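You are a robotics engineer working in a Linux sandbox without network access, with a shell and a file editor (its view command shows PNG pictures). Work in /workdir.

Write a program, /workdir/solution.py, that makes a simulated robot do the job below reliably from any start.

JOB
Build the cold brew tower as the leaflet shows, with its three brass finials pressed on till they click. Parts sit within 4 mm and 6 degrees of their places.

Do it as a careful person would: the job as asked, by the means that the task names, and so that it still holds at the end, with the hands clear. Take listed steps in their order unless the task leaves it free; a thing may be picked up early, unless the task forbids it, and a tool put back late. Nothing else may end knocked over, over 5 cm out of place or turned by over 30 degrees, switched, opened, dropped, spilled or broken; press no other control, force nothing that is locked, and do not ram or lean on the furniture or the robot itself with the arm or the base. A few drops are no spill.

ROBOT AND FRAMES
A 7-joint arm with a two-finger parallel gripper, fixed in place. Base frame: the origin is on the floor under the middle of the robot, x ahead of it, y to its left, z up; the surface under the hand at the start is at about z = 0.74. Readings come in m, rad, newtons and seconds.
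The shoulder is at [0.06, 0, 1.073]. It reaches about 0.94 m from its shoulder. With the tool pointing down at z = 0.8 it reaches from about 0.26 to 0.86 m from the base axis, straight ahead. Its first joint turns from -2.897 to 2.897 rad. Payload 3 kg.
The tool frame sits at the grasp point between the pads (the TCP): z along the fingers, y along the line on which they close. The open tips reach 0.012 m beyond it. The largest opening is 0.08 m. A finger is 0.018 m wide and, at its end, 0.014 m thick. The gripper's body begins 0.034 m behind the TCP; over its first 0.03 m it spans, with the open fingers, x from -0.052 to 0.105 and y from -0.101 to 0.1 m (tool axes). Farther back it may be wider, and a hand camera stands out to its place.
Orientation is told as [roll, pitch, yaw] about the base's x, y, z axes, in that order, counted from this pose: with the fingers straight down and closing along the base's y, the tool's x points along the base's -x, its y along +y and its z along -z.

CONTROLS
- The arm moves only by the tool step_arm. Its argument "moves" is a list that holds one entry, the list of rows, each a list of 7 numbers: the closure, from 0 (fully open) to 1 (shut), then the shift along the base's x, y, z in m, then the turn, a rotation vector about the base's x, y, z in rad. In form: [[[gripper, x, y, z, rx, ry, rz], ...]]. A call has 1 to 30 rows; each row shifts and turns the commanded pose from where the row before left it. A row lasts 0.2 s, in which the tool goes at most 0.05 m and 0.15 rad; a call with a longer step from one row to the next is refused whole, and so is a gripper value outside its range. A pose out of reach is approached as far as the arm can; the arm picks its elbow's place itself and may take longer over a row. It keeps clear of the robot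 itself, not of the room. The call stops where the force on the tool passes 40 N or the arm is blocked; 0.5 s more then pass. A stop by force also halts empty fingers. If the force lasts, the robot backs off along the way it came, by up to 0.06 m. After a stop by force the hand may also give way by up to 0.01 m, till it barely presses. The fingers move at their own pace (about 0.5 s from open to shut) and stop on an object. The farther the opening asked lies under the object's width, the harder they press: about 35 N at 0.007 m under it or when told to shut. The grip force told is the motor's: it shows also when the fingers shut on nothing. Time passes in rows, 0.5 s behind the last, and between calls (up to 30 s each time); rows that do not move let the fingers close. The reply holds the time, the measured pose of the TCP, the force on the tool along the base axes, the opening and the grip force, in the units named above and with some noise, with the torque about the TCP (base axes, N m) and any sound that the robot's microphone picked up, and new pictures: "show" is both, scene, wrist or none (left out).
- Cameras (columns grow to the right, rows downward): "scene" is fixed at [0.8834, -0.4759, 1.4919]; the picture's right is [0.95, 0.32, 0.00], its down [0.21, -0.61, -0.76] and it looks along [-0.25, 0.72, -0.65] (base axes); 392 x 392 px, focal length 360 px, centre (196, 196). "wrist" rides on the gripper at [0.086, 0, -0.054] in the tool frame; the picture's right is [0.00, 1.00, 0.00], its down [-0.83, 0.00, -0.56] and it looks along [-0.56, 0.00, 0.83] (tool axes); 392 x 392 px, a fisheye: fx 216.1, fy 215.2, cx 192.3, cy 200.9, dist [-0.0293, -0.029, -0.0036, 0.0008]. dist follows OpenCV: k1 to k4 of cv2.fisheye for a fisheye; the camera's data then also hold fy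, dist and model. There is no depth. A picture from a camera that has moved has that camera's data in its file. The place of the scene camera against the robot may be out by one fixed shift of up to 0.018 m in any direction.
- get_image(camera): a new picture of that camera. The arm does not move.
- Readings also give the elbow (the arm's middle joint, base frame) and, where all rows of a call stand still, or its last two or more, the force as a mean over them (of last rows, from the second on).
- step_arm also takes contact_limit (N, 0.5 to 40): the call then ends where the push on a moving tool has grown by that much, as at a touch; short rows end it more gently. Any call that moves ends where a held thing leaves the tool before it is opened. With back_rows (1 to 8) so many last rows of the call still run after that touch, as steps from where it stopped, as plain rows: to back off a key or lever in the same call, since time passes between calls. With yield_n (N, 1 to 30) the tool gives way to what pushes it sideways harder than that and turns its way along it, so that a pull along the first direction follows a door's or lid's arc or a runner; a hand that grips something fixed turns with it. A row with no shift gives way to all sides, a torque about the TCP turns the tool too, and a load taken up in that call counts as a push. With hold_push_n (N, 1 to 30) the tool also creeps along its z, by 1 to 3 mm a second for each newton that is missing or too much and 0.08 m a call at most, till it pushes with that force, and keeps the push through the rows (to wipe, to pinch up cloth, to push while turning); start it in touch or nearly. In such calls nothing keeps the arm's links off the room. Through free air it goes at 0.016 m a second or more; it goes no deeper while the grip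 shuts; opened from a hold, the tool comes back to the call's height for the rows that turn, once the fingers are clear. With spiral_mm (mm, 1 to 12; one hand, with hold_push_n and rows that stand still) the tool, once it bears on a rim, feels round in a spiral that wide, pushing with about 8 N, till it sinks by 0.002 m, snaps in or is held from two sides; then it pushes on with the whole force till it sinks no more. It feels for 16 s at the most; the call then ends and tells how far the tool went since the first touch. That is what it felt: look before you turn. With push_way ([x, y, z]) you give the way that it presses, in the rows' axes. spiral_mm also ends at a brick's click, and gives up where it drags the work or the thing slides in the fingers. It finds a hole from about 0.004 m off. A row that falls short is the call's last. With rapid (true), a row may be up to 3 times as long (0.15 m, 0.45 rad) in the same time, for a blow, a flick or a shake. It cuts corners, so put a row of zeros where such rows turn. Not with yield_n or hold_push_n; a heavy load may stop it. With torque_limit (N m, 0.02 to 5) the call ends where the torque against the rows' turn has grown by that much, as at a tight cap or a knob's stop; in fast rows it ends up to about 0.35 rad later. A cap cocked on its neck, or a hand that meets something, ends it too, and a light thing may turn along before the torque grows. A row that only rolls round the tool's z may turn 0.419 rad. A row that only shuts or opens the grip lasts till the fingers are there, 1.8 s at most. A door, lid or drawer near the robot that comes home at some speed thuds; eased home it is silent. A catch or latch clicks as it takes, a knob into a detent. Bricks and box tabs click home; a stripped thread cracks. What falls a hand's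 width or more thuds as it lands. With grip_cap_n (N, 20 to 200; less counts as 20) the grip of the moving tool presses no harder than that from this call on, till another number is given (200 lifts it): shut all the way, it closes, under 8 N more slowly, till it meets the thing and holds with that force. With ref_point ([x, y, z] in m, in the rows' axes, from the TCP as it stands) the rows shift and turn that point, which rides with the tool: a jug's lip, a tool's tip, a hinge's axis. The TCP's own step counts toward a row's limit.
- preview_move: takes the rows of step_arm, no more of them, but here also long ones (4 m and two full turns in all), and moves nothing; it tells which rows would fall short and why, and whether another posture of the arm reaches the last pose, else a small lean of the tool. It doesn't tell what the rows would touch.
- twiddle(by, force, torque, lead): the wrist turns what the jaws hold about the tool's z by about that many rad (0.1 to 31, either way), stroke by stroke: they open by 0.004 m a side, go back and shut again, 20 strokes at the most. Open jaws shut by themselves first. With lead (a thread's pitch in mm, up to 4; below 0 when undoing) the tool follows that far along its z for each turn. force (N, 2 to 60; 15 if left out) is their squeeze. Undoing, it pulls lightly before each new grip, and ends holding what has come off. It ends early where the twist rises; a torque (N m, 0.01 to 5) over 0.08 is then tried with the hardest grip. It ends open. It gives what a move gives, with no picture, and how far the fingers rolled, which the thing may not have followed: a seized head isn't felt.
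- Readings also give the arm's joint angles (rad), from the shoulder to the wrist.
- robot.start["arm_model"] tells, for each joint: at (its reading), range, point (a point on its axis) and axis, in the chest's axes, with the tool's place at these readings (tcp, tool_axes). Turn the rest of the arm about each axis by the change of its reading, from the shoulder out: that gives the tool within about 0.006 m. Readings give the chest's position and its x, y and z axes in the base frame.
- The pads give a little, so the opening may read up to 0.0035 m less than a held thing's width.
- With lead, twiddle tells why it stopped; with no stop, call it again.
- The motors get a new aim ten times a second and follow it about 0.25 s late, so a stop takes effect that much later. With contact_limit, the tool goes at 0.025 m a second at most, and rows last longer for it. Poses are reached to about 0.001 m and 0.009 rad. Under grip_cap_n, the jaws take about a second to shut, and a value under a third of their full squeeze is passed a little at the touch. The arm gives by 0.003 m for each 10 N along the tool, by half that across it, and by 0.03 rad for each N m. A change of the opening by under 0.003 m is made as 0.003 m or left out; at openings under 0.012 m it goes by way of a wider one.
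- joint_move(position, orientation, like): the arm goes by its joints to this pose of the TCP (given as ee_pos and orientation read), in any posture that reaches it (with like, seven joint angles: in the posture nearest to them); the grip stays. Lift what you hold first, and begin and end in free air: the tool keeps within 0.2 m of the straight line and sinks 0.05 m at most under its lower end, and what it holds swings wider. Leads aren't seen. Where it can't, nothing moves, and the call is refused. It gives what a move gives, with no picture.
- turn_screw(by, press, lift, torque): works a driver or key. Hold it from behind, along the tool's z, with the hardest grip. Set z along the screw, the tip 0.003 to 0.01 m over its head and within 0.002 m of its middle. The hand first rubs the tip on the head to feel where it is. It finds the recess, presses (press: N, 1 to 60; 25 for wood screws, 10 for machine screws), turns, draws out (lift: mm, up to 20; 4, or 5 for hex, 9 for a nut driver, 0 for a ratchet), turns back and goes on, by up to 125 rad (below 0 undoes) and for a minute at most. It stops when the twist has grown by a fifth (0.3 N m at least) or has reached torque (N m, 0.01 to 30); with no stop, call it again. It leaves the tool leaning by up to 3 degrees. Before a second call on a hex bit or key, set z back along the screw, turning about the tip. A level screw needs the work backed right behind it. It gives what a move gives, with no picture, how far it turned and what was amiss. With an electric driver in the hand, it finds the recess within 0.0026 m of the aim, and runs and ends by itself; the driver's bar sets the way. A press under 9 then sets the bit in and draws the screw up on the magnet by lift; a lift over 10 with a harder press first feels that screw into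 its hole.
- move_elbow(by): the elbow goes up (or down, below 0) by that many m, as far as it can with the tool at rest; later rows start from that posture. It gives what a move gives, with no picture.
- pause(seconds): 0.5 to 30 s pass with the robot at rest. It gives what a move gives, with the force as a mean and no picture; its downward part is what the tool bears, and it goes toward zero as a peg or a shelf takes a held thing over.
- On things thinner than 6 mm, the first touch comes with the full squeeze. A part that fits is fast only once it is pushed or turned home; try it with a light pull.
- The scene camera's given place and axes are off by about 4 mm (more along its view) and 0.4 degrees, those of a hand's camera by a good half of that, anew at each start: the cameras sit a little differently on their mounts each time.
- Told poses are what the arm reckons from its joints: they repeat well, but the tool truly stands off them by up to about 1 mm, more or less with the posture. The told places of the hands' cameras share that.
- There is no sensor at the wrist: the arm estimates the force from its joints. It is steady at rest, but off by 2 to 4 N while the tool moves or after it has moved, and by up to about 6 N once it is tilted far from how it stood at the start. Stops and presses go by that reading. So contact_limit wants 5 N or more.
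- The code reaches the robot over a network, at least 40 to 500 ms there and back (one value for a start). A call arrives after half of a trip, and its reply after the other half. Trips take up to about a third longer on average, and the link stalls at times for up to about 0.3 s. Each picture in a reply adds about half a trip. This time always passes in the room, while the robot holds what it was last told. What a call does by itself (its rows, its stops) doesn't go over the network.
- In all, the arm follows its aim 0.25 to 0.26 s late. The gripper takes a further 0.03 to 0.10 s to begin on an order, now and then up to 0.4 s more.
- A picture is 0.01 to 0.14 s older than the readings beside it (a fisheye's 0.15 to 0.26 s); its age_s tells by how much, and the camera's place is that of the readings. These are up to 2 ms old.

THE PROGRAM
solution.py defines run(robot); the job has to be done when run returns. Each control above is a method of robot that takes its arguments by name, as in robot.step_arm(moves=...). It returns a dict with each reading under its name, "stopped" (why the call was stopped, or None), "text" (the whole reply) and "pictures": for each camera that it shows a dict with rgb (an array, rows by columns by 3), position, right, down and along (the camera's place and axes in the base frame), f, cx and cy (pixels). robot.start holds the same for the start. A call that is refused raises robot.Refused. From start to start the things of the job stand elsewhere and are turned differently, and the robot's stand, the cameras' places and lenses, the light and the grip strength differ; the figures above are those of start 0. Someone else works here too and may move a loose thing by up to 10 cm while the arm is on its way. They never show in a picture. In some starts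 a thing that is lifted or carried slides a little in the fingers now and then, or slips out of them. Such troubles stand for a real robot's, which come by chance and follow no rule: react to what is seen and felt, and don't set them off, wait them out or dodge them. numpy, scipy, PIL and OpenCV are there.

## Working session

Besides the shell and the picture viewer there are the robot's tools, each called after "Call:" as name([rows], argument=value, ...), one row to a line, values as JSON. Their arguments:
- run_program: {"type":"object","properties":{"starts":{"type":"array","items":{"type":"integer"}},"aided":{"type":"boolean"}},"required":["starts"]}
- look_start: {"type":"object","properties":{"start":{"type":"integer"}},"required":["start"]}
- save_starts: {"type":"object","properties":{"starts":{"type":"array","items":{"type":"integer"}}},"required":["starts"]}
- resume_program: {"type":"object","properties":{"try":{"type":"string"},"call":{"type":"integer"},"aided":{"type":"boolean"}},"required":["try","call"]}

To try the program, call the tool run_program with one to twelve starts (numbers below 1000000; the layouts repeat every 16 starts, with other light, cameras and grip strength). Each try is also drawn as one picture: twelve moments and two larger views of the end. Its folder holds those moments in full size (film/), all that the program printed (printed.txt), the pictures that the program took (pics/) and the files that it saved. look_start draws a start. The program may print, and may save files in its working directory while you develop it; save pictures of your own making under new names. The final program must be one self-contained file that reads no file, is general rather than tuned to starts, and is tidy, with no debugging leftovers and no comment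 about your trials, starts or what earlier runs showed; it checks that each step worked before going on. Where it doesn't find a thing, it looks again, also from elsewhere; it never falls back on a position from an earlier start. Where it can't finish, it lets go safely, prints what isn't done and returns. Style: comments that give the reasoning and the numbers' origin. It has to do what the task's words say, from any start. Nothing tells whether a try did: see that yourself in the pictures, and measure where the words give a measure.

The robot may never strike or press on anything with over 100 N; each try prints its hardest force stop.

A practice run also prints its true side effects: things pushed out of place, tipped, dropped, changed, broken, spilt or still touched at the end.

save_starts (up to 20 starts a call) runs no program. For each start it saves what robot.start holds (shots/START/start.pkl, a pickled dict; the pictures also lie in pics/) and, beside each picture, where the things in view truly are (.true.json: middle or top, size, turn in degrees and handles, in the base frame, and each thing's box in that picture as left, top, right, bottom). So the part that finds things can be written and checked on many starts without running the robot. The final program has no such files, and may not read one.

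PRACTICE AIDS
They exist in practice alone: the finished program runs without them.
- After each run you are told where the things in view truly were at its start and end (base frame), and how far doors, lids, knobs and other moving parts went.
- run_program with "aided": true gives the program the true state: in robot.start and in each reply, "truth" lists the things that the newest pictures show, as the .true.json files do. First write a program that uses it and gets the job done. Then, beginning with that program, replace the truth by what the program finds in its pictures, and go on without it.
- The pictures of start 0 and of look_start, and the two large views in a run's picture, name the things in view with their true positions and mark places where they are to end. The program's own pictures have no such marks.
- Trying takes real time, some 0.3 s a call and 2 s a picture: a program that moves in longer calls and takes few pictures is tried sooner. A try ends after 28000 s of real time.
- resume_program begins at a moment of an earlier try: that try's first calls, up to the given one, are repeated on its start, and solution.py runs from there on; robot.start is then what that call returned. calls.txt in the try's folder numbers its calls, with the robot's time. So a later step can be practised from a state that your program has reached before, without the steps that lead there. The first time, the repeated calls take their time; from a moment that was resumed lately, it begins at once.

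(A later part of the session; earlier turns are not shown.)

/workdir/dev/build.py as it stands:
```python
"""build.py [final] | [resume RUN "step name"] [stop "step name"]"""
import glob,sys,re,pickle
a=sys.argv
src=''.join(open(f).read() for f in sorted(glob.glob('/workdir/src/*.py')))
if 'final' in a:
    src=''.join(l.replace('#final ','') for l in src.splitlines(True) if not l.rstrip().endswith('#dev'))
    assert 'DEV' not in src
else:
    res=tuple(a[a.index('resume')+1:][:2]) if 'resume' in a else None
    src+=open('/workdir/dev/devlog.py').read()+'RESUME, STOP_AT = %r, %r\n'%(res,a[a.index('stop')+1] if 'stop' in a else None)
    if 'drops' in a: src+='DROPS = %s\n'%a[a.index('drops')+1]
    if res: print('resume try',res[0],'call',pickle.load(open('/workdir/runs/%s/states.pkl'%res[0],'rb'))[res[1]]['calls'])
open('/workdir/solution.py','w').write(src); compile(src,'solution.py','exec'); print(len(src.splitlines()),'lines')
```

```bash
cd /workdir && diff -ru dev/src_v8b_backup src | head -500
```

```text
diff -ru dev/src_v8b_backup/c_map.py src/c_map.py
--- dev/src_v8b_backup/c_map.py	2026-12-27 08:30:35.650920703 +0000
+++ src/c_map.py	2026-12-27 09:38:20.124011289 +0000
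@@ -24,6 +24,19 @@
     return np.stack([red - blue, green - (red + blue) / 2, (red + green + blue) / 3], -1)
 
 
+def material(kind, warm, green, light):
+    """How much a colour, told against the table's, is that of the kind.  Each limit lies
+    between the two; steel is told from the warm shadows beside wood by its lightness."""
+    pale, brass = ramp(warm, 0.08, 0.15) * ramp(warm, 0.5, 0.35), ramp(warm, 0.35, 0.65) * ramp(green, -0.01, 0.04)
+    return {"red lid": ramp(warm, 0.3, 0.6) * ramp(green, -0.12, -0.2),
+            "blue lid": ramp(warm, -0.15, -0.3),
+            "coaster": ramp(warm, 0.5, 0.68) * ramp(green, -0.05, -0.015),
+            "white lid": pale * ramp(light, 0.1, 0.35),
+            "filter": pale * ramp(light, -0.5, -0.25),
+            "finial": brass,
+            "needle": brass}.get(kind, ramp(warm, 0.08, 0.25))    # a post is of both wood and brass
+
+
 def mean_over(image, inside, reach):
     """Mean of the image over a figure round each cell; inside(x, y) draws it."""
     kernel = inside(*np.meshgrid(*[span(CELL * np.ceil(reach / CELL), CELL)] * 2)).astype(np.float32)
@@ -135,17 +148,9 @@
             slices = [ramp(self.layer(height)[0], 0.2, 0.4) for height in (0.025, 0.06, 0.095)]
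             return (np.min([ring_mean(cut, 0, 0.7 * r) for cut in slices], 0)
                     - np.min([ring_mean(cut, r + 0.005, r + 0.012) for cut in slices], 0))
-        height = {"filter": 0.004, "finial": 0.012}.get(kind, 0.016)
-        warm, green, light = self.layer(height)
-        pale = ramp(warm, 0.08, 0.15) * ramp(warm, 0.5, 0.35)
-        material = {"red lid": ramp(warm, 0.3, 0.6) * ramp(green, -0.12, -0.2),
-                    "blue lid": ramp(warm, -0.15, -0.3),
-                    "coaster": ramp(warm, 0.5, 0.68) * ramp(green, -0.05, -0.015),
-                    "white lid": pale * ramp(light, 0.1, 0.35),
-                    "filter": pale * ramp(light, -0.5, -0.25),
-                    "finial": ramp(warm, 0.35, 0.65) * ramp(green, -0.01, 0.04)}[kind]
+        alike = material(kind, *self.layer({"filter": 0.004, "finial": 0.012}.get(kind, 0.016)))
         hole = 0.009 if kind.endswith("lid") else 0
-        return (ring_mean(material, hole, r - 0.001) - ring_mean(material, r + 0.004, r + 0.012)) \
+        return (ring_mean(alike, hole, r - 0.001) - ring_mean(alike, r + 0.004, r + 0.012)) \
             * ramp(ring_mean(self.bare(), r + 0.01, r + 0.03), 0.1, 0.3)
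 
     @cached_property
@@ -193,8 +198,8 @@
         (view, colours), shape = self.views[-1], SHAPES[kind]
         _, _, r, bottom, top = shape.walls[0]
         axis = self.cells + (resting(kind, SHOULDER, 0, *shape.lies).middle[2] - TABLE) * UP
-        weight = np.array([(1 + 0.7 * strangeness(view, colours, row, others, room)) * view.shows(view.project(row))
-                           for row in axis])
+        weight = np.array([(1 + 0.7 * strangeness(view, colours, kind, row, others, room))
+                           * view.shows(view.project(row)) for row in axis])
         weight *= room.is_free(self.cells)
         yaws, scores = np.arange(60) * np.pi / 60, []
         for fan in yaws.reshape(-1, 5):    # an edge's direction need only be right to 0.1 rad
@@ -209,14 +214,14 @@
                 for cell, yaw, _ in self.peaks(scores, yaws, count, shape.height) for way in (yaw, yaw + np.pi)]
 
 
-def strangeness(view, colours, points, others, room):
-    """1 where the view shows wood or metal at the points although their sight lines
-    end on the bare table, -1 where it shows the table, 0 where it cannot tell."""
+def strangeness(view, colours, kind, points, others, room):
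+    """1 where the view shows the rod's material at the points although their sight lines
+    end on the bare table, -1 where it shows something else, 0 where it cannot tell."""
     uv = view.project(points)
     ground = view.eye + (points - view.eye) * (TABLE - view.eye[2]) / (points[:, 2:] - view.eye[2])
     bare = room.is_free(ground) & ~hidden(ground, view.eye, cylinders_of(others) + [0, 0, 0.002, -0.01, 0.002])
-    warm = ramp(sample(colours, uv)[:, 0], 0.08, 0.25)
-    return view.shows(uv) * (warm * bare - (1 - warm) * ~hidden(points, view.eye, cylinders_of(others)))
+    alike = material(kind, *sample(colours, uv).T)
+    return view.shows(uv) * (alike * bare - (1 - alike) * ~hidden(points, view.eye, cylinders_of(others)))
 
 
 def nearest_views(views, part):
@@ -256,13 +261,13 @@
 
 
 def likeliest(views, ways, others, room, aside):
-    """The two best of some ways to lie, each shifted to where it fits best."""
+    """The possible ones of some ways to lie, best first, each shifted to where it fits best."""
     tried = []
     for part in ways:
         frame, search = turn(part.yaw), [(0, span(0.25 * part.shape.height, 0.0025)), (1, span(aside, 0.002))]
         merit, change = try_placings(views, part, others, search, frame)[0]
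         tried.append((merit, nudged(part, change, frame, part.at)))
-    return [part for _, part in sorted(tried, key=lambda way: -way[0]) if can_be(part, others, room)][:2]
+    return [part for _, part in sorted(tried, key=lambda way: -way[0]) if can_be(part, others, room)]
 
 
 def can_be(part, others, room):
@@ -281,9 +286,9 @@
     return not part.lying or -0.003 < np.maximum(out, over).min() < (1 if flat else part.shape.width / 2 + 0.004)
 
 
-def recognise(views, part, others, room, middle, reach, guesses):
-    """The pose of the part that puts most of its outline on edges, and the share
-    that does.  Guesses are tried, and what the map shows round the middle."""
+def recognise(views, part, others, room, middle, reach, guesses, refuted):
+    """The pose of the part that puts most of its outline on edges, and the share that
+    does.  Guesses are tried, and what the map shows round the middle, but for refuted poses."""
     table, shape = TableMap(views, middle, reach), part.shape
     fits = [fit_lying(views, guess, others) if guess.lying else fit_standing(views, guess, others, 0.016)
             for guess in guesses]
@@ -291,22 +296,29 @@
         yaw = part.yaw + wrap(place.yaw - part.yaw, PERIODS[part.kind]) if part.kind in PERIODS else 0.0
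         fits.append(fit_standing(views, replace(place, axes=turn(yaw), shape=shape), others, 0.008))
         if part.kind not in RODS:    # about as broad as long, so its colour shows it lying too
-            fits += [fit_lying(views, way, others)
-                     for way in likeliest(nearest_views(views, place)[:1], toppled(place), others, room, 0.016)]
+            ways = likeliest(nearest_views(views, place)[:1], toppled(place), others, room, 0.016)
+            # Seen end-on, a finial looks much the same however it is turned.
+            fits += [fit_lying(views, way, others) for way in ways[:6 if part.kind == "finial" else 2]]
     for rod in table.rods(part.kind, others, room, 3) if part.kind in RODS else ():
         fits.append(fit_lying(views, rod, others))
-        for way in likeliest(views, propped(rod, views[-1].eye), others, room, 0.002):
+        for way in likeliest(views, propped(rod, views[-1].eye), others, room, 0.002)[:2]:
             found, support = measure(views, way, others, (0.01, 0.004, 0.002, 0, 0.03, 0.1),
                                      frame=turn(way.yaw), pivot=way.middle)
             fits.append((found, support - 0.04))    # more freedom always fits a little better
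     rated = [(10.0, (part, 0.0))]    # under 10 points more than chance prove nothing
-    for found, support in (fit for fit in fits if can_be(fit[0], others, room)):
+    for found, support in fits:
+        if not can_be(found, others, room) or any(
+                apart(found.middle, wrong.middle) < 0.008 and found.axes[:, 2] @ wrong.axes[:, 2] > 0.95
+                for wrong in refuted):
+            continue
         points = sum(len(visible_outline(view, found, others)[0]) for view in views)
         if part.kind in RODS and points:
             # Their edges are weak in their own shadow.  Their colour makes up for
-            # that, and tells the long pin from the short tenon.
+            # that, and tells the long pin from the short tenon.  The filter's disc
+            # doubles its outline, so its stem counts twice to keep the same weight.
             axis = found.point(np.arange(0.001, shape.height, SPACING)[:, None] * UP)
-            support += 0.4 * sum(strangeness(*seen, axis, others, room).sum() for seen in table.views) / points - 0.06
+            colour = sum(strangeness(*seen, part.kind, axis, others, room).sum() for seen in table.views)
+            support += 0.4 * (1 + (part.kind == "filter")) * colour / points - 0.06
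         rated.append(((support - SEEN) * points, (found, support)))
     DEV.rated(rated)  #dev
     return max(rated, key=lambda rating: rating[0])[1]
diff -ru dev/src_v8b_backup/f_plan.py src/f_plan.py
--- dev/src_v8b_backup/f_plan.py	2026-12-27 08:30:35.650982263 +0000
+++ src/f_plan.py	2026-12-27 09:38:20.126020880 +0000
@@ -281,12 +281,13 @@
 
     def blockers(self, candidates, movable, then, now, step, seat):
         """The fewest neighbours that have to go so that a candidate can be taken at
-        its turn, or at least be moved, then or now.  The rack is emptied last."""
+        its turn, or at least be lifted, then or now, or pushed.  The rack is emptied last."""
         for part in candidates:
             near = sorted(without(movable, part), key=lambda other: apart(other.middle, part.middle))[:7]
             for frees in (lambda gone: self.plan([part], without(then, *gone), step, seat),
                           lambda gone: any(self.lifting(part, without(then, *gone))),
-                          lambda gone: any(self.lifting(part, without(now, *gone)))):
+                          lambda gone: any(self.lifting(part, without(now, *gone))),
+                          lambda gone: not part.racked and self.shoving(part, without(now, *gone))):
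                 if frees(near):
                     for other in sorted(near[::-1], key=lambda other: not other.racked):
                         if frees(without(near, other)):
diff -ru dev/src_v8b_backup/g_bench.py src/g_bench.py
--- dev/src_v8b_backup/g_bench.py	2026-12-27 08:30:35.651017463 +0000
+++ src/g_bench.py	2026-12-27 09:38:20.124763269 +0000
@@ -6,6 +6,7 @@
 
 FOUND = 0.55    # map score from which the base is believed
 SURE = 0.42     # share of its outline that a part must show to count as found anew
+SIDES = (0.0, np.pi, np.pi / 2, -np.pi / 2)    # twists that put the camera on each side of the fingers
 
 
 class Bench:
@@ -24,6 +25,8 @@
         self.way_out = None   # height to rise to before the hand may go sideways
         self.parked = []      # loose parts that have been moved to a better spot
         self.changed = True   # loose parts have moved since the last planning
+        self.in_vain = 0      # searches in a row that found nothing
+        self.refuted = []     # poses in which a part could not be taken, so that it may have been misread
 
     def besides(self, *parts):
         """All that could hide the given parts."""
@@ -261,13 +264,15 @@
 
     def search(self, part, others, guesses):
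         """Look down on one stop after another, from over the tallest loose part,
-        until something fits the part's outline and still does from close by."""
+        until something fits the part's outline and still does from close by.  After a
+        search in vain, the next looks from another side and makes do with a little less."""
         views, doubted = [], []
+        twist, enough = SIDES[self.in_vain % 4], max(SURE - 0.02 * self.in_vain, SEEN)
         for stop in self.search_stops(part.middle):
-            if not (pose := self.outlook(facing(stop, 0.0), stop, TABLE + max(part.shape.height + 0.06, 0.21))):
+            if not (pose := self.outlook(facing(stop, twist), stop, TABLE + max(part.shape.height + 0.06, 0.21))):
                 continue
             views.append(self.look(pose))
-            found, support = recognise(views[-3:], part, others, self.room, stop, 0.22, guesses)
+            found, support = recognise(views[-3:], part, others, self.room, stop, 0.22, guesses, self.refuted)
             DEV.note("again", part.kind, found.middle, "lean %.2f sup %.2f" % (found.lean, support))  #dev
             if support < SEEN or any(apart(found.middle, place) < 0.01 for place in doubted):
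                 continue
@@ -278,12 +283,19 @@
                      self.outlook(pose, found.middle, lowest, overhead=True)]
             views += [self.look(pose) for pose in poses if pose]
             doubted.append(found.middle)
-            found, support = recognise(views[-2:], part, others, self.room, found.middle, 0.1, [found])
+            found, support = recognise(views[-2:], part, others, self.room, found.middle, 0.1, [found], self.refuted)
             DEV.note("again close", part.kind, found.middle, "lean %.2f yaw %.2f sup %.2f" % (found.lean, found.yaw, support))  #dev
-            if support >= SURE and max(self.locate(found, view, others)[1] for view in views[-2:]) >= SEEN:
+            if support >= enough and max(self.locate(found, view, others)[1] for view in views[-2:]) >= SEEN:
+                self.in_vain = 0
                 return self.base_in(views, found, others) if part.kind == "base" else found
+        self.in_vain, self.refuted = self.in_vain + 1, []
         raise Trouble(f"the {part.kind} is nowhere to be seen")
 
+    def doubt(self, part):
+        """Have the part sought anew, in any pose but the believed one."""
+        self.refuted.append(replace(part))
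+        self.missing.append((part, []))
+
     def find_again(self, part, guesses=()):
         """Find a part that has fallen or has been moved.  The tower moves as a whole,
         and so does the rack with what stands in it."""
diff -ru dev/src_v8b_backup/h_job.py src/h_job.py
--- dev/src_v8b_backup/h_job.py	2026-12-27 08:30:35.651035113 +0000
+++ src/h_job.py	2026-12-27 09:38:20.125679040 +0000
@@ -5,9 +5,9 @@
 # --------------------------------------------------------------------------
 
 # Where to try again after landing on a rim: most seats leave 0.5 to 1 mm of play.
-# A long part may also have swung between the pads, which moves its foot along x.
-PECKS = [np.zeros(3)] * 2 + [r * heading(sixth * np.pi / 3) for r in (0.0009, 0.0018) for sixth in (0, 3, 1, 4, 2, 5)]
-SWINGS = [np.array([x, 0, 0]) for x in (0.003, -0.003, 0.005, -0.005)]
+# A long part has more likely swung between the pads, which moves its foot along x.
+PECKS = [r * heading(sixth * np.pi / 3) for r in (0.0009, 0.0018) for sixth in (0, 3, 1, 4, 2, 5)]
+SWINGS = [np.array([x, 0, 0]) for x in (0.003, -0.003, 0.0055, -0.0055, 0.008, -0.008)]
 CHAMFERED = ("walnut post", "beech post", "shelf", "finial", "needle")    # these find their way under a push
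 
 
@@ -76,6 +76,7 @@
         if abs(self.arm.opening - part.shape.width + 0.0008) > 0.0025:    # the pads give by 0.8 mm
             opening = self.arm.opening
             self.arm.jaws(grip.opening)
+            self.doubt(part)
             raise Trouble(f"the jaws closed to {opening:.4f} on the {part.kind}")
         self.parts.remove(part)
         self.grip, self.haunts = grip, [part, replace(seat, built=False)]
@@ -208,7 +209,7 @@
         gate, last = step.gates[number], number + 1 == len(step.gates)
         # Depths are felt to about 0.6 mm; a finial rests 1.5 mm high, on its catch.
         seated = np.clip(0.6 * gate, 0.0024, 0.003) + 0.0015 * (step.kind == "finial")
-        for tries, peck in enumerate(PECKS + SWINGS * (self.held.shape.tips > 0.055)):
+        for tries, peck in enumerate([np.zeros(3)] * 2 + SWINGS * (self.held.shape.tips > 0.055) + PECKS):
             if step.place and tries == 2:    # it is down, and hangs lower in the fingers than was seen
                 seated = gate - 0.004 if gate else slide_of(self.held)
             view = self.look()
@@ -335,7 +336,8 @@
 
     def make_room(self, step):
         """Move the loose parts that could not be taken at their turn; what cannot
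-        even be lifted is pushed, once its turn has come."""
+        even be lifted is pushed, once its turn has come.  If that fails too, it may
+        not lie where it seems to."""
         for _ in LOOSE_KINDS if self.changed else ():
             candidates = loose(step.kind, self.parts)
             if clearing := self.planner.clearing(self.parts, self.tower, self.parked):
@@ -350,6 +352,9 @@
                             if not part.racked and (poses := self.planner.shoving(part, self.parts))]:
                 self.shove(*shoves[0])
             else:
+                for part in candidates:
+                    if part.lying:
+                        self.doubt(part)
                 break
         self.changed = False
 
@@ -359,6 +364,7 @@
         while self.missing:
             self.find_again(*self.missing[0])
             self.missing.pop(0)
+        self.refuted = []
         if step.name not in self.tower:
             self.make_room(step)
             self.take(loose(step.kind, self.parts), step)
@@ -368,8 +374,8 @@
             self.undone.append(f"{step.name} did not click")
 
     def insist(self, name, action, *arguments):
-        """Begin an action again after each trouble, six times at the most."""
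-        for _ in range(6):
+        """Begin an action again after each trouble, eight times at the most."""
+        for _ in range(8):
             try:
                 return action(*arguments)
             except FAULTS as trouble:
```

```bash
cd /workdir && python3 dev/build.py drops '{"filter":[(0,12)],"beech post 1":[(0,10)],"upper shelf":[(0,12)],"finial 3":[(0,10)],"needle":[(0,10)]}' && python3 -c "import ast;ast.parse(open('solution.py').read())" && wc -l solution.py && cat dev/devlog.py
```

```text
2528 lines
2528 solution.py


class Dev:
    def __init__(self):
        self.lines, self.said, self.pending, self.truth = [], 0, None, None
        self.log, self.clock, self.calls, self.states, self.sizes = [], 0, 0, {}, []
        np.set_printoptions(suppress=True, precision=3, linewidth=200)

    def note(self, *words):
        if self.sizes:
            words, self.sizes = words + ("servo", *self.sizes), []
        line = " ".join(map(str, ["%5.0f" % self.clock, *[np.round(w, 4) if isinstance(w, float) else w for w in words]]))
        if "again close" in line and self.truth:
            t = min(self.truth, key=lambda t: np.linalg.norm(np.subtract(t["centre"], words[2])))
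            line += " T %s %s %s" % (t["name"].split()[-1], t["centre"], t.get("tilt"))
        self.lines.append(line)
        if LOUD or (any(k in line for k in ("!!", "SLID")) and not DROPS and "snap" not in line and "left the tool" not in line):
            self.said += 1
            if self.said < 9: real_print(line[:125])

    def hand(self, tag, b, view, fits, found):
        tcp, axes = b.arm.tcp, b.arm.axes
        self.fit(tag, view, in_room(b.last_seen, tcp, axes), in_room(found, tcp, axes), 0.0, b.parts, turn(b.arm.pose.yaw))
        self.lines[-1] += " pts " + str([round(float(f[0])) for f in fits])
        if np.linalg.norm((found.at - b.last_seen.at)[::2]) > 1e-6:
            self.note("SLID", found.kind, tag, (found.at - b.last_seen.at) * 1e3, [round(float(f[0])) for f in fits])

    def call(self, arm, rows, guard):
        r = arm.reply
        self.clock = r["clock"]
        if r.get("truth"):
            self.truth = r["truth"]["things"] if isinstance(r["truth"], dict) else r["truth"]
            self.log.append(("truth", self.clock, self.truth))
        self.reply = {k: v for k, v in r.items() if k not in ("pictures", "truth")}
        self.log.append(("call", self.reply, guard, np.sum(rows, 0)))
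        known = {"stopped", "text", "clock", "ee_pos", "orientation", "ft_force", "mean force", "wrist_torque", "opening",
                 "finger_force", "joint angles", "elbow", "pictures", "truth", "chest position", "chest axes",
                 "joints allow a turn about the tool's z of", "stops so far", "hardest press of base, trunk or arm so far"}
        extra = {k: v for k, v in r.items() if k not in known and not k.startswith('stopped')}
        if extra or (r["stopped"] and "contact_limit" not in guard):
            self.note("  !!", r["stopped"], extra, np.round(r["joint angles"], 2))

    def fit(self, tag, view, before, after, support, others, frame=np.eye(3)):
        pack = lambda p: (p.kind, p.at.copy(), p.axes.copy())
        self.log.append(("fit", tag, np.array(view.picture["position"]), self.reply, pack(before), pack(after), support,
                         [pack(o) for o in others]))
        rot = Rotation.from_matrix(after.axes @ before.axes.T).as_rotvec() @ frame
        self.note("  %-6s %-13s sup %.2f d" % (tag, after.kind, support), np.round((after.at - before.at) @ frame * 1e3, 1), np.round(rot * 1e3))

    def rated(self, rated):
        best = sorted(rated, key=lambda r: -r[0])[:4]
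        self.note("  rated", *["%.0f/%.2f(%.3f %.3f %.3f y%.2f l%.2f)" % (m, f[1], *f[0].middle, f[0].yaw, f[0].lean) for m, f in best])

    def drop(self, b, step):
        """Practice: let the part go somewhere along its carry, to try the recovery."""
        if step.place or not DROPS.get(step.name):
            return
        low, high = DROPS[step.name].pop(0)
        self.pending = [np.random.default_rng(int(abs(b.arm.tcp[0]) * 1e6)).integers(low, high + 1), b]

    def dropping(self, thing, k):
        rows, (n, b) = np.array(k["moves"][0]), self.pending
        if b.held is None:
            self.pending = None
            return thing(**k)
        if len(rows) < n + 2 and "contact_limit" not in k:
            self.pending[0] = max(n - len(rows), 0)
            return thing(**k)
        self.pending = None
        if "contact_limit" in k:
            return thing(**k)
        rows = rows[:n + 2]
        rows[-2:, 0] = 1 - (b.held.shape.width + 0.008) / FULL_OPENING
        first = thing(moves=[rows.tolist() + [[rows[-1, 0], 0, 0, 0.02, 0, 0, 0]]])
        reply = dict(thing(moves=[[[1.0, 0, 0, 0, 0, 0, 0]] * 3]))
        self.note("  !! DROP", b.held.kind, n, in_room(b.held, np.array(first["ee_pos"]), tool_axes(first)).at - 0.02 * UP, first.get("heard"), reply["opening"])
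        reply["stopped"] = "the held thing left the tool"
        return reply

    def trace(self, size):
        self.sizes.append(round(size * 1e3, 1))

    def wrap(self, robot):
        dev = self
        self.__init__()

        class Counting:
            def __getattr__(_, name):
                thing = getattr(robot, name)
                if not callable(thing) or name == "Refused":
                    return thing

                def call(**k):
                    reply = dev.dropping(thing, k) if dev.pending and name == "step_arm" else thing(**k)
                    dev.calls += 1
                    return reply
                return call
        return Counting()

    def checkpoint(self, b, name):
        import pickle
        pack = lambda p: (p.kind, p.at.copy(), p.axes.copy(), p.built, p.racked)
        index = lambda p: [i for i, q in enumerate(b.parts) if q is p][0]
        self.states[name] = dict(calls=self.calls, mount=b.mount, parts=[pack(p) for p in b.parts],
                                 tower={k: index(p) for k, p in b.tower.items()}, parked=[index(p) for p in b.parked if p in b.parts],
                                 arm=(b.arm.closure, b.arm.aim_tcp, b.arm.aim_axes))
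        self.states["room"] = (b.room.cells[0, 0], b.room.inland.astype(np.float16), b.room.leaflet and pack(b.room.leaflet))
        pickle.dump(self.states, open("states.pkl", "wb"))
        self.note("=== %s (call %d)" % (name, self.calls))
        return name == STOP_AT

    def restore(self, b):
        import pickle
        if not RESUME:
            return False
        self.states = pickle.load(open("/workdir/runs/%s/states.pkl" % RESUME[0], "rb"))
        s = self.states[RESUME[1]]
        self.calls, b.mount, b.parts = s["calls"], s["mount"], [Part(*p) for p in s["parts"]]
        b.tower, b.parked = {k: b.parts[i] for k, i in s["tower"].items()}, [b.parts[i] for i in s["parked"]]
        b.arm.closure, b.arm.aim_tcp, b.arm.aim_axes = s["arm"]; b.changed = len(b.tower) == 1
        corner, inland, leaflet = self.states["room"]
        b.room = Room.__new__(Room); b.room.caution = 0
        x, y = np.meshgrid(*[np.arange(len(inland)) * CELL] * 2)
        b.room.cells, b.room.inland, b.room.leaflet = np.stack([x, y, 0 * x], -1) + corner, inland.astype(np.float32), leaflet and Part(*leaflet)
        return True

    def save(self, builder):
        import pickle
        pickle.dump((builder.mount, self.log), open("log.pkl", "wb"))
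        open("notes.txt", "w").write("\n".join(self.lines) + "\n")
        print("built", len(builder.tower), "clicks", builder.arm.clicks)


def print_and_note(*words, print=print):
    DEV.lines.append("PRINT " + " ".join(map(str, words)))
    if not (DROPS and "slipped" in str(words)): print(*words)


DEV, LOUD, DROPS = Dev(), False, {}
real_print, print = print, print_and_note
```

```bash
cd /workdir && cat src/g_bench.py src/h_job.py | head -c 29000
```

```text
# --------------------------------------------------------------------------
# Moving about the table and keeping track of what stands on it.
# --------------------------------------------------------------------------

FOUND = 0.55    # map score from which the base is believed
SURE = 0.42     # share of its outline that a part must show to count as found anew
SIDES = (0.0, np.pi, np.pi / 2, -np.pi / 2)    # twists that put the camera on each side of the fingers


class Bench:
    """The arm with what is known of the table."""

    def __init__(self, robot):
        self.arm = Arm(robot)
        self.start = robot.start
        self.mount = np.zeros(7)
        self.room = None
        self.parts = []       # all that stands on the table or in the tower
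        self.tower = {}       # name -> part, for what is built
        self.held = None      # the part in the hand, in tool axes
        self.haunts = []      # where it comes from and where it is to go
        self.missing = []     # parts that are yet to be found again, each with guesses
        self.way_out = None   # height to rise to before the hand may go sideways
        self.parked = []      # loose parts that have been moved to a better spot
        self.changed = True   # loose parts have moved since the last planning
        self.in_vain = 0      # searches in a row that found nothing
        self.refuted = []     # poses in which a part could not be taken, so that it may have been misread

    def besides(self, *parts):
        """All that could hide the given parts."""
        return without(self.parts, *parts) + ([self.held_part()] if self.held else [])

    def balls(self):
        return hand_balls(max(self.arm.opening, FULL_OPENING * (1 - self.arm.closure)), self.held)

    def held_part(self):
        return in_room(self.held, self.arm.tcp, self.arm.axes)

    def attempt(self, poses, **options):
        """A move that may be stopped; returns why.  Losing the part is trouble."""
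        why = self.arm.move(poses, **options)
        if why and "left the tool" in why:
            # The jaws tell for sure: a sliding post may yet be caught by its pin.
            # With no part held, this is a late word of a loss that they have shown.
            why = self.arm.move(rest=3) or why if self.held else self.arm.move(poses, **options)
        if self.held and self.arm.opening < 0.004:    # the thinnest stem is 0.008
            part, self.held = self.held_part(), None
            floor = max((top for x, y, r, _, top in cylinders_of(self.parts)
                         if apart(part.at, (x, y)) < r and top < part.at[2] + 0.005), default=TABLE)
            self.missing.append((resting(part.kind, part.middle, part.yaw, floor=floor), self.haunts))
            self.arm.jaws(part.shape.width + 0.01)
            raise Trouble(f"the {part.kind} slipped out of the fingers")
        return why

    def go(self, poses, **options):
        why = self.attempt(poses, **options)
        if why:
            raise Trouble(why)

    def feel(self, pose):
        """Toward the pose as fast as a guarded move may go, till something is touched."""
        return self.attempt([pose], step=0.005, contact_limit=TOUCH)

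    def rise(self, pose):
        """Straight up to the pose's height.  After a push, the first try only
        takes the load off, as the commanded pose lies deep."""
        for _ in range(3):
            if self.arm.tcp[2] < pose.tcp[2] - 0.002:
                self.go([replace(pose, tcp=self.arm.pose.at_height(pose.tcp[2]).tcp)], step=0.006)

    def follow(self, path, **options):
        """Go along a path through free air, and 5 cm back if something is there."""
        start = self.arm.pose
        why = self.attempt(path, **options)
        if why:
            path = [start] + path
            reached = np.argmin([np.linalg.norm(pose.tcp - self.arm.tcp) + 0.1 * abs(wrap(pose.yaw - self.arm.pose.yaw))
                                 for pose in path])
            self.attempt(path[max(reached - 2, 0):max(reached, 1)][::-1], step=0.01)
            if "force" in why or "blocked" in why:
                self.room.caution += 0.01
            self.arm.straighten()
            raise Trouble(why)

    def travel(self, goal, **options):
        """Go to a free pose round whatever is in the way."""
        if self.way_out:
            self.rise(self.arm.pose.at_height(self.way_out))
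            self.way_out = None
        up, across, down = self.room.route(self.arm.pose, goal, self.balls(), cylinders_of(self.parts))
        # A repeated pose makes a still row, which keeps the arm from cutting the corner.
        path = up + up[-1:] + across + across[-1:]
        if len(across) > 4:
            self.follow(path)
            self.arm.straighten()
            path = []
        self.follow(path + down + [goal], **options)

    def view(self):
        return View(self.arm.reply, "wrist", self.mount)

    def look(self, pose=None):
        """A wrist picture; it is up to 0.26 s old, so the arm rests first."""
        if pose is None:
            self.go([], rest=1, show="wrist")
        else:
            self.travel(pose, rest=2, show="wrist")
        return self.view()

    def outlook(self, pose, target, lowest, overhead=False):
        """A free pose like the given one, but higher, that has the target in view;
        None if there is none.  Overhead puts the camera as nearly over it as may
        be: from there, an error in height does not turn into one in position."""
        balls, cylinders = self.balls(), cylinders_of(self.parts)
        options = product((1, 0.7, 0.4, 0) if overhead else (0,), np.arange(0, 0.3, 0.015))
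        for share, lift in sorted(options, key=lambda option: option[1] - 0.12 * option[0]):
            found = pose.at_height(lowest + lift).moved(share * (target - pose.camera) * [1, 1, 0]).within_reach()
            if found.possible() and found.sees(target) and self.room.clearance(found, balls, cylinders) > 0.01:
                return found
        return None

    # ---- the survey ----

    def scan(self, stops):
        """Pictures from 0.25 over the table, which is above all loose parts."""
        views = []
        for r, azimuth, twist in stops:
            pose = facing(heading(azimuth) * r + [*SHOULDER[:2], TABLE + 0.25], twist)
            self.go(sweep(self.arm.pose, pose), rest=2, show="wrist")
            views.append(self.view())
        self.arm.straighten()
        return views

    def survey(self):
        """Find the base, calibrate the camera on it and map everything else."""
        views = [View(self.start, camera, self.mount) for camera in ("scene", "wrist")]
        base, score = TableMap(views, SHOULDER, 0.9).find("base", [])
        if score < FOUND:
            views = self.scan((0.55, azimuth, 0) for azimuth in np.arange(1.8, -1.9, -0.6))
            base, score = TableMap(views, SHOULDER, 0.9).find("base", [])
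        if score < FOUND:
            raise Trouble("the base is nowhere to be seen")
        # Three arcs, the last with the camera turned outward, cover all that is in reach
        # round the base.  Neighbouring pictures overlap by more than half.
        fan = polar(base.at)[1] + np.linspace(0.75, -0.75, 5)
        views = self.scan([(0.42, azimuth, 0) for azimuth in fan] + [(0.66, azimuth, 0) for azimuth in fan[::-1]]
                          + [(0.70, azimuth, np.pi) for azimuth in fan])

        base, _ = TableMap(views, base.at, 0.2).find("base", [])
        middle = base.point([[0, 0, 0.026]])
        near = [view for view in views if apart(view.eye, base.at) < 0.27 and view.shows(view.project(middle))[0]]
        mount, base, support = calibrate(near, self.base_in(near, base, []), [], self.mount, 1.0)
        DEV.note("calibrated", mount * 1e3, base.at, base.yaw, support)  #dev
        if support < SEEN:
            raise Trouble("the base's outline does not fit the pictures")
        self.mount = mount
        for view in views:
            view.remount(mount)
        self.tower["base"] = base = replace(base, built=True)
        self.map_table(views, base)

    @staticmethod
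    def base_in(views, base, others):
        """The base's exact place, from a rough one, and the turn at which three
        spots on the pitch circle are darker than the wood round them."""
        nearest = nearest_views(views, base)[0]
        found, _ = measure([nearest], base, others, (0.01, 0.01, 0.01, 0, 0, 0),
                           [(0, span(0.012, 0.002)), (1, span(0.012, 0.002)), (2, span(0.008, 0.004))])
        red = np.log(nearest.rgb[..., 0] + 6)
        spots = cv2.GaussianBlur(red, (0, 0), 1.5) - cv2.GaussianBlur(red, (0, 0), 5)
        yaws = span(np.pi / 3, 0.01)
        holes = found.point(heading(yaws[:, None] + THIRDS) * PITCH + 0.026 * UP)
        return resting("base", found.at, found.yaw + yaws[sample(spots, nearest.project(holes)).sum(1).argmin()])

    def refine_mount(self):
        """Views of the base from four sides and two heights pin the camera's
        mount down at working distance."""
        base, views = self.tower["base"], []
        for twist, height in ((np.pi, 0.2), (np.pi, 0.09), (np.pi / 2, 0.09), (0, 0.09), (-np.pi / 2, 0.09), (0, 0.2)):
            pose = facing(base.at, twist)
            if pose := self.outlook(pose.moved(0.05 * heading(pose.yaw)), base.middle, TABLE + height):
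                views.append(self.look(pose))
                if not self.is_there(base, views[-1], 0.004):
                    raise Trouble("the base did not stay where it was seen")
        self.mount, found, _ = calibrate(views, base, self.besides(base), self.mount, 0.5)
        DEV.note("calibrated", self.mount * 1e3, found.at, found.yaw, _)  #dev
        base.at, base.axes = found.at, found.axes

    def map_table(self, views, base):
        """Find the leaflet, the rack and the loose parts round the base."""
        table = TableMap(views, base.at, 0.6)
        leaflet, score = table.find("leaflet", [])
        self.room = Room(table, leaflet if score > 0.4 else None)    # it may stand out of reach and sight
        rack, _ = table.find("rack", [base])
        self.parts, self.missing = [base, rack, *self.rack_contents(rack, views)], []
        # The hole farthest from the rack is filled first, so no post has to be lifted over another.
        base.axes = turn(max(base.yaw + THIRDS, key=lambda yaw: heading(yaw) @ (base.at - rack.at)))
        for kind in LOOSE_KINDS:
            part, score = table.find(kind, self.parts)
            DEV.note("found", kind, part.at, round(score, 2))  #dev
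            if score < 0.8:    # its colour leaves a doubt, so its outline decides
                part, score = max((fit_standing(nearest_views(views, place)[:3], place, self.parts, 0.008)
                                   for place, _ in table.places(kind, self.parts, 5)), key=lambda fit: fit[1])
                DEV.note("  !! outline", kind, part.at, round(score, 2))  #dev
            if score < SEEN:    # the search then spreads out from the base
                self.missing.append((resting(kind, base.at), []))
            else:
                self.parts.append(resting(kind, part.at, part.yaw))

    def rack_contents(self, rack, views):
        """The rack's outline fits either way round; its posts tell which."""
        views = nearest_views(views, rack)[:4]
        found, _ = measure(views, rack, [], (0.005, 0.005, 0, 0, 0, 0.05),
                           [(0, span(0.008, 0.002)), (1, span(0.008, 0.002)), (5, span(0.08, 0.02))])
        rack.at, rack.axes = found.at, found.axes
        best = (-1, [])
        for flip in (1, -1):
            posts = [Part(kind, rack.point(np.multiply(spot, (flip, flip, 1))), np.eye(3), racked=True)
                     for kind, spot in RACK_PLACES]
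            support = np.mean([measure(views, post, [rack], (0.001, 0.001, 0, 0, 0, 0))[1] for post in posts])
            DEV.note("rack", flip, support)  #dev
            best = max(best, (support, posts), key=lambda b: b[0])
        return best[1]

    # ---- keeping track ----

    @staticmethod
    def locate(part, view, others):
        """The part as a close view shows it, and the share of its outline that was found."""
        turns = part.kind in PERIODS or part.lying
        search = [(0, span(0.007, 0.001)), (1, span(0.007, 0.001))] + [(5, span(0.06, 0.03))] * int(turns)
        spread = (0.004, 0.004, 0.0006, 0, 0, 0.05 * turns)
        found, support = measure([view], part, others, spread, search, pivot=part.middle)
        DEV.fit("locate", view, part, found, support, others)  #dev
        return replace(found, at=np.r_[found.at[:2], part.at[2]]), support

    def is_there(self, part, view, within, adopt=False):
        """Whether the part is within so much of its believed place.  If not, or if
        told to, it takes the place where it is seen; if it is gone, it is sought."""
        before = part.middle
        found, support = self.locate(part, view, self.besides(part))
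        if support < SEEN:
            self.find_again(part)
        elif adopt or apart(before, found.middle) > within:
            part.at, part.axes = found.at, found.axes
        return np.linalg.norm(before - part.middle) < within

    def neighbours_there(self, part, view):
        """Make sure that the loose parts round this one are still where they were,
        as the hand is about to pass close by them."""
        return all(self.is_there(other, view, 0.006) for other in without(self.parts, part)
                   if other.kind in LOOSE_KINDS and not other.built and apart(other.at, part.at) < 0.2
                   and in_sight(view, other, self.besides(other)) > 0.45)

    def search_stops(self, middle):
        """The middle, then rings round it: someone moves a thing by up to 0.1, and
        a fallen post may roll on to the table's end."""
        stops = np.array([middle + r * heading(angle) for r, count in ((0, 1), (0.1, 3), (0.27, 6), (0.5, 10))
                          for angle in np.arange(count) * 2 * np.pi / count]) * [1, 1, 0] + TABLE * UP
        reach = np.hypot(*(stops - SHOULDER)[:, :2].T)
        return stops[(self.room.from_edge(stops) > -0.05) & (reach > 0.34) & (reach < 1.0)]

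    def search(self, part, others, guesses):
        """Look down on one stop after another, from over the tallest loose part,
        until something fits the part's outline and still does from close by.  After a
        search in vain, the next looks from another side and makes do with a little less."""
        views, doubted = [], []
        twist, enough = SIDES[self.in_vain % 4], max(SURE - 0.02 * self.in_vain, SEEN)
        for stop in self.search_stops(part.middle):
            if not (pose := self.outlook(facing(stop, twist), stop, TABLE + max(part.shape.height + 0.06, 0.21))):
                continue
            views.append(self.look(pose))
            found, support = recognise(views[-3:], part, others, self.room, stop, 0.22, guesses, self.refuted)
            DEV.note("again", part.kind, found.middle, "lean %.2f sup %.2f" % (found.lean, support))  #dev
            if support < SEEN or any(apart(found.middle, place) < 0.01 for place in doubted):
                continue
            # Its height shows between a view from aside, across a rod, and one from overhead.
            pose = facing(found.middle, wrap(found.yaw + np.pi / 2 - polar(found.middle)[1], np.pi) * found.lying)
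            lowest = max(found.cylinders()[:, 4].max() + 0.03, TABLE + 0.1)
            poses = [self.outlook(pose.moved(-0.04 * heading(pose.yaw)), found.middle, lowest),
                     self.outlook(pose, found.middle, lowest, overhead=True)]
            views += [self.look(pose) for pose in poses if pose]
            doubted.append(found.middle)
            found, support = recognise(views[-2:], part, others, self.room, found.middle, 0.1, [found], self.refuted)
            DEV.note("again close", part.kind, found.middle, "lean %.2f yaw %.2f sup %.2f" % (found.lean, found.yaw, support))  #dev
            if support >= enough and max(self.locate(found, view, others)[1] for view in views[-2:]) >= SEEN:
                self.in_vain = 0
                return self.base_in(views, found, others) if part.kind == "base" else found
        self.in_vain, self.refuted = self.in_vain + 1, []
        raise Trouble(f"the {part.kind} is nowhere to be seen")

    def doubt(self, part):
        """Have the part sought anew, in any pose but the believed one."""
        self.refuted.append(replace(part))
        self.missing.append((part, []))

    def find_again(self, part, guesses=()):
        """Find a part that has fallen or has been moved.  The tower moves as a whole,
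        and so does the rack with what stands in it."""
        group = list(self.tower.values()) if part.built else [part]
        if part.racked:
            group = loose("rack", self.parts) + [other for other in self.parts if other.racked]
        before = as_one(group) if part.built or part.racked else replace(part)
        found = self.search(before, without(self.parts, *group), [before, *guesses])
        if part.built or part.racked:
            carry_along(group, before, found)
        else:
            part.at, part.axes, part.racked = found.at, found.axes, found.racked
        if part not in self.parts:
            self.parts.append(part)
        if np.linalg.norm(before.middle - found.middle) > 0.01 or found.lying:
            self.changed, self.parked = True, []


def carry_along(group, before, after):
    """Move the parts of a group over the table as one of them has moved."""
    rotation, origin, goal = turn(after.yaw - before.yaw), before.at, np.r_[after.at[:2], before.at[2]]
    for member in group:
        member.at, member.axes = goal + rotation @ (member.at - origin), rotation @ member.axes


# --------------------------------------------------------------------------
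# Taking parts and seating them.
# --------------------------------------------------------------------------

# Where to try again after landing on a rim: most seats leave 0.5 to 1 mm of play.
# A long part has more likely swung between the pads, which moves its foot along x.
PECKS = [r * heading(sixth * np.pi / 3) for r in (0.0009, 0.0018) for sixth in (0, 3, 1, 4, 2, 5)]
SWINGS = [np.array([x, 0, 0]) for x in (0.003, -0.003, 0.0055, -0.0055, 0.008, -0.008)]
CHAMFERED = ("walnut post", "beech post", "shelf", "finial", "needle")    # these find their way under a push


def slide_of(part):
    """How much lower a held part may hang: it can slide till it leaves the
    fingers, and a flat one can swing between them."""
    return max(part.shape.overlap, 0.025)


class Builder(Bench):
    """Works through the leaflet."""

    def __init__(self, robot):
        super().__init__(robot)
        self.steps = leaflet_steps()
        self.planner = None
        self.grip = None          # how the held part was taken,
        self.first_seen = None    # how it looked in the hand then,
        self.last_seen = None     # and how since
        self.clicks_before = 0    # clicks heard before the latest part went to its seat
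        self.undone = []          # what went wrong for good

    # ---- taking ----

    def approach(self, part, grip, pose, rise):
        """Measure the part from above and bring the open jaws over it.  There it gets
        a second look, as it may have been moved meanwhile.  Returns the pose for
        the grip, or None if things do not stand as they did for the plan."""
        self.arm.closure, yaw = 1 - grip.opening / FULL_OPENING, part.yaw
        slender = part.shape.height > 0.1 and not part.lying    # its sides are seen best from the slant
        outlook = self.outlook(pose, part.point([0, 0, grip.hold]), pose.tcp[2] + rise, overhead=not slender)
        view = self.look(outlook or pose.moved(rise * UP))
        if not (self.is_there(part, view, 0.005, adopt=True) and self.neighbours_there(part, view)):
            return None
        pose = grip.pose(part, pose.yaw + wrap(part.yaw - yaw))
        view = self.look(pose.moved(rise * UP))
        return pose if self.is_there(part, view, 0.003) and self.neighbours_there(part, view) else None

    def take(self, candidates, step):
        """Grip one of the candidates in a way that suits the step, and lift it."""
        for _ in range(5):
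            seat = step.seat(self.tower)
            plan = self.planner.plan(candidates, self.parts, step, seat)
            if plan is None:
                self.changed = True
                raise Trouble(f"no room for a grip on the {step.kind}")
            part, grip, pose = plan
            DEV.note("plan", part.kind, "r %.2f twist %.2f pitch %.2f lower %.2f" % (polar(part.at)[0], pose.twist, grip.pitch, grip.lower))  #dev
            rise = lift_for(part) + step.gates[0] * is_at(part, seat, 0.03)
            if pose := self.approach(part, grip, pose, rise):
                break
        else:
            raise Trouble(f"the {step.kind} was never where it was looked for")
        above = pose.moved(rise * UP)
        if np.linalg.norm(self.arm.tcp - above.tcp) > 0.002:
            self.travel(above)
        self.way_out = above.tcp[2]
        # The force reading may jump by itself, so only a second stop is believed.
        why = self.feel(pose) and self.feel(pose)
        if why is None:
            self.servo(np.zeros(3), pose.tcp, 0.001)
        if why or np.linalg.norm(self.arm.tcp - pose.tcp) > 0.002:
            raise Trouble(f"the fingers did not get down round the {part.kind}")
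        self.arm.jaws(0.0, show="wrist")
        DEV.note("gripped", part.kind, self.arm.opening, self.arm.reply["finger_force"])  #dev
        if abs(self.arm.opening - part.shape.width + 0.0008) > 0.0025:    # the pads give by 0.8 mm
            opening = self.arm.opening
            self.arm.jaws(grip.opening)
            self.doubt(part)
            raise Trouble(f"the jaws closed to {opening:.4f} on the {part.kind}")
        self.parts.remove(part)
        self.grip, self.haunts = grip, [part, replace(seat, built=False)]
        self.held = in_tool(part, self.arm.tcp, self.arm.axes)
        self.first_seen, _ = self.in_hand(self.view(), self.held, (0.001, 0.001, 0.0007, 0, 0.005, 0))
        self.held, self.first_seen = centred(self.held), centred(self.first_seen)
        self.last_seen = self.first_seen
        self.go([above], step=0.006)

    def in_hand(self, view, held, spread, search=()):
        """The held part as a picture shows it, in tool axes, and by how many of its
        outline points more than chance (one in five) lie on edges.  Slides and
        swings run up the picture, so only edges across that way count, unless
        the part was taken lying and its distance is in doubt as well."""
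        tcp, axes, level = self.arm.tcp, self.arm.axes, turn(self.arm.pose.yaw)
        found, _ = measure([view], in_room(held, tcp, axes), self.parts, spread, search, level, tcp)
        if spread[2] == 0.0007: DEV.fit("ref", view, in_room(held, tcp, axes), found, _, self.parts, level)  #dev
        points, normals = visible_outline(view, found, self.parts)
        if not len(points):
            return held, 0.0
        uv = view.project(found.point(points))
        offset, _ = view.edge_near(uv, normals, 2)
        edge = uv + offset[:, None] * normals
        on_edge = view.evidence(edge, normals) * np.exp(-offset ** 2 / 2)
        # Rings that are seen edge-on must not all claim the same edge.
        crowd = np.exp(-((edge[:, None] - edge) ** 2).sum(-1) / 2).sum(1)
        score = (on_edge - 0.2) / crowd @ np.maximum(normals[:, 1] ** 2, self.haunts[0].lying)
        if held.kind in ("finial", "needle"):
            # These show few such edges.  But brass is warm or dark, so where the top
            # should be and the picture is pale, the part is not.
            top = view.project(found.point((found.shape.height - np.arange(0.002, 0.015, SPACING))[:, None] * UP))
            warm, _, light = tints(sample(view.rgb, top)).T
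            score -= (ramp(warm, 0.3, 0.15) * ramp(light, 3.9, 4.3)) @ view.shows(top)
        return in_tool(found, tcp, axes), score

    def check_hand(self, view):
        """Follow the part if it has slid or swung between the pads.  A swing runs
        along the line of sight, where a fit wanders easily, so each freedom has to
        earn some outline points.  The sideways place is always taken as seen:
        then the camera's own error cancels against the seat's."""
        slides, swings = (2, np.arange(-slide_of(self.held), 0.006, 0.0007)), (4, span(0.3, 0.02))
        fits, ways = [], [(0, self.first_seen, (0.0003, 0.001, 0.0003, 0, 0.002, 0), ()),
                          (0, self.last_seen, (0.0003, 0.001, 0.0003, 0, 0.002, 0), ()),
                          (3, self.first_seen, (0.0003, 0.001, 0.01, 0, 0.002, 0), [slides]),
                          (8, self.first_seen, (0.001, 0.001, 0.01, 0, 0.1, 0), [slides, swings])]
        if self.haunts[0].lying:    # it may have slid across its length as it was lifted
            ways.append((12, self.first_seen, (0.01, 0.001, 0.01, 0, 0.1, 0),
                         [(0, span(0.012, 0.0015)), (2, span(0.015, 0.001)), swings]))
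        for cost, start, spread, search in ways:
            found, points = self.in_hand(view, start, spread, search)
            if not search:
                found = replace(start, at=np.array([start.at[0], found.at[1], start.at[2]]))
            fits.append((points - cost, found))
        points, found = max(fits, key=lambda fit: fit[0])
        DEV.hand("hand", self, view, fits, found)  #dev
        if points > 0:
            self.held = replace(found, at=self.held.at + found.at - self.last_seen.at,
                                axes=found.axes @ self.last_seen.axes.T @ self.held.axes)
            self.last_seen = found

    # ---- seating ----

    def servo(self, point, goal, within=0.00035):
        """Bring a point of the tool over the goal, by the readings.  The joints
        stick through steps under 1 mm, so a small step backs off first."""
        for _ in range(6):
            miss = (goal - self.arm.tcp - self.arm.axes @ point) * [1, 1, 0]
            size = np.linalg.norm(miss)
            DEV.trace(size)  #dev
            if size < within:
                break
            pose = self.arm.pose
            if size > 0.0012:
                self.go([pose.moved(miss)])
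            else:
                self.go([pose.moved(-0.0015 * miss / size)] * 2 + [pose.moved(0.6 * miss)])

    def pose_for(self, step, yaw, height):
        """The tool's pose that holds the part as it is to rest, so high over its seat."""
        seat, axis = step.seat(self.tower), FINGERS_DOWN @ self.held.axes[:, 2]
        pose = Pose(np.zeros(3), yaw, lean_toward(seat, yaw) - np.arctan2(axis[0], axis[2]))
        if step.caged:    # between the posts the hand can neither tilt nor shift
            if abs(pose.pitch) > 0.09 or abs(self.held.at[0] - self.grip.behind) > 0.003:
                raise Trouble(f"the {step.kind} hangs askew in the fingers")
            pose.pitch = 0.0
        if step.kind == "shelf":
            pose.yaw += wrap(seat.yaw - in_room(self.held, pose.tcp, pose.axes).yaw, THIRDS[1])
        return pose.moved(seat.at + height * UP - pose.axes @ self.held.at)

    def over_seat(self, step):
        return self.held_part().at[2] - step.seat(self.tower).at[2]

    def check_seat(self, step, view):
        """Measure what the part is to sit on.  False if the tower has been moved."""
        seen = []
        for name in (step.guide,) if step.guide else step.hosts:
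            host = self.tower[name]
            others = self.besides(host)
            if in_sight(view, host, others) > 0.1:
                spread = (0.002, 0.002, 0.0007, 0, 0, 0.02 * (host.kind in PERIODS))
                search = [(0, span(0.003, 0.001)), (1, span(0.003, 0.001))]
                found, support = measure([view], host, others, spread, search)
                DEV.fit("hover", view, host, found, support, others, turn(self.arm.pose.yaw))  #dev
                seen.append(support)
                if support >= SEEN:
                    carry_along(self.tower.values() if step.guide else [host], replace(host), found)
        return max(seen, default=1) > SEEN / 2

    def rod_top(self, step, view):
        """Where the rod ends that the lid has to be threaded on; it may lean."""
        rod = self.tower[step.threads]
        found, support = measure([view], rod, self.besides(rod), (0.0005, 0.0005, 0.0007, 0.03, 0.03, 0),
                                 [(3, span(0.05, 0.01)), (4, span(0.05, 0.01))])
        DEV.fit("rod", view, rod, found, support, self.besides(rod), turn(self.arm.pose.yaw))  #dev
        return (found if support >= SEEN else rod).point([0, 0, rod.shape.height])

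    def push(self, force):
        self.attempt([]
```

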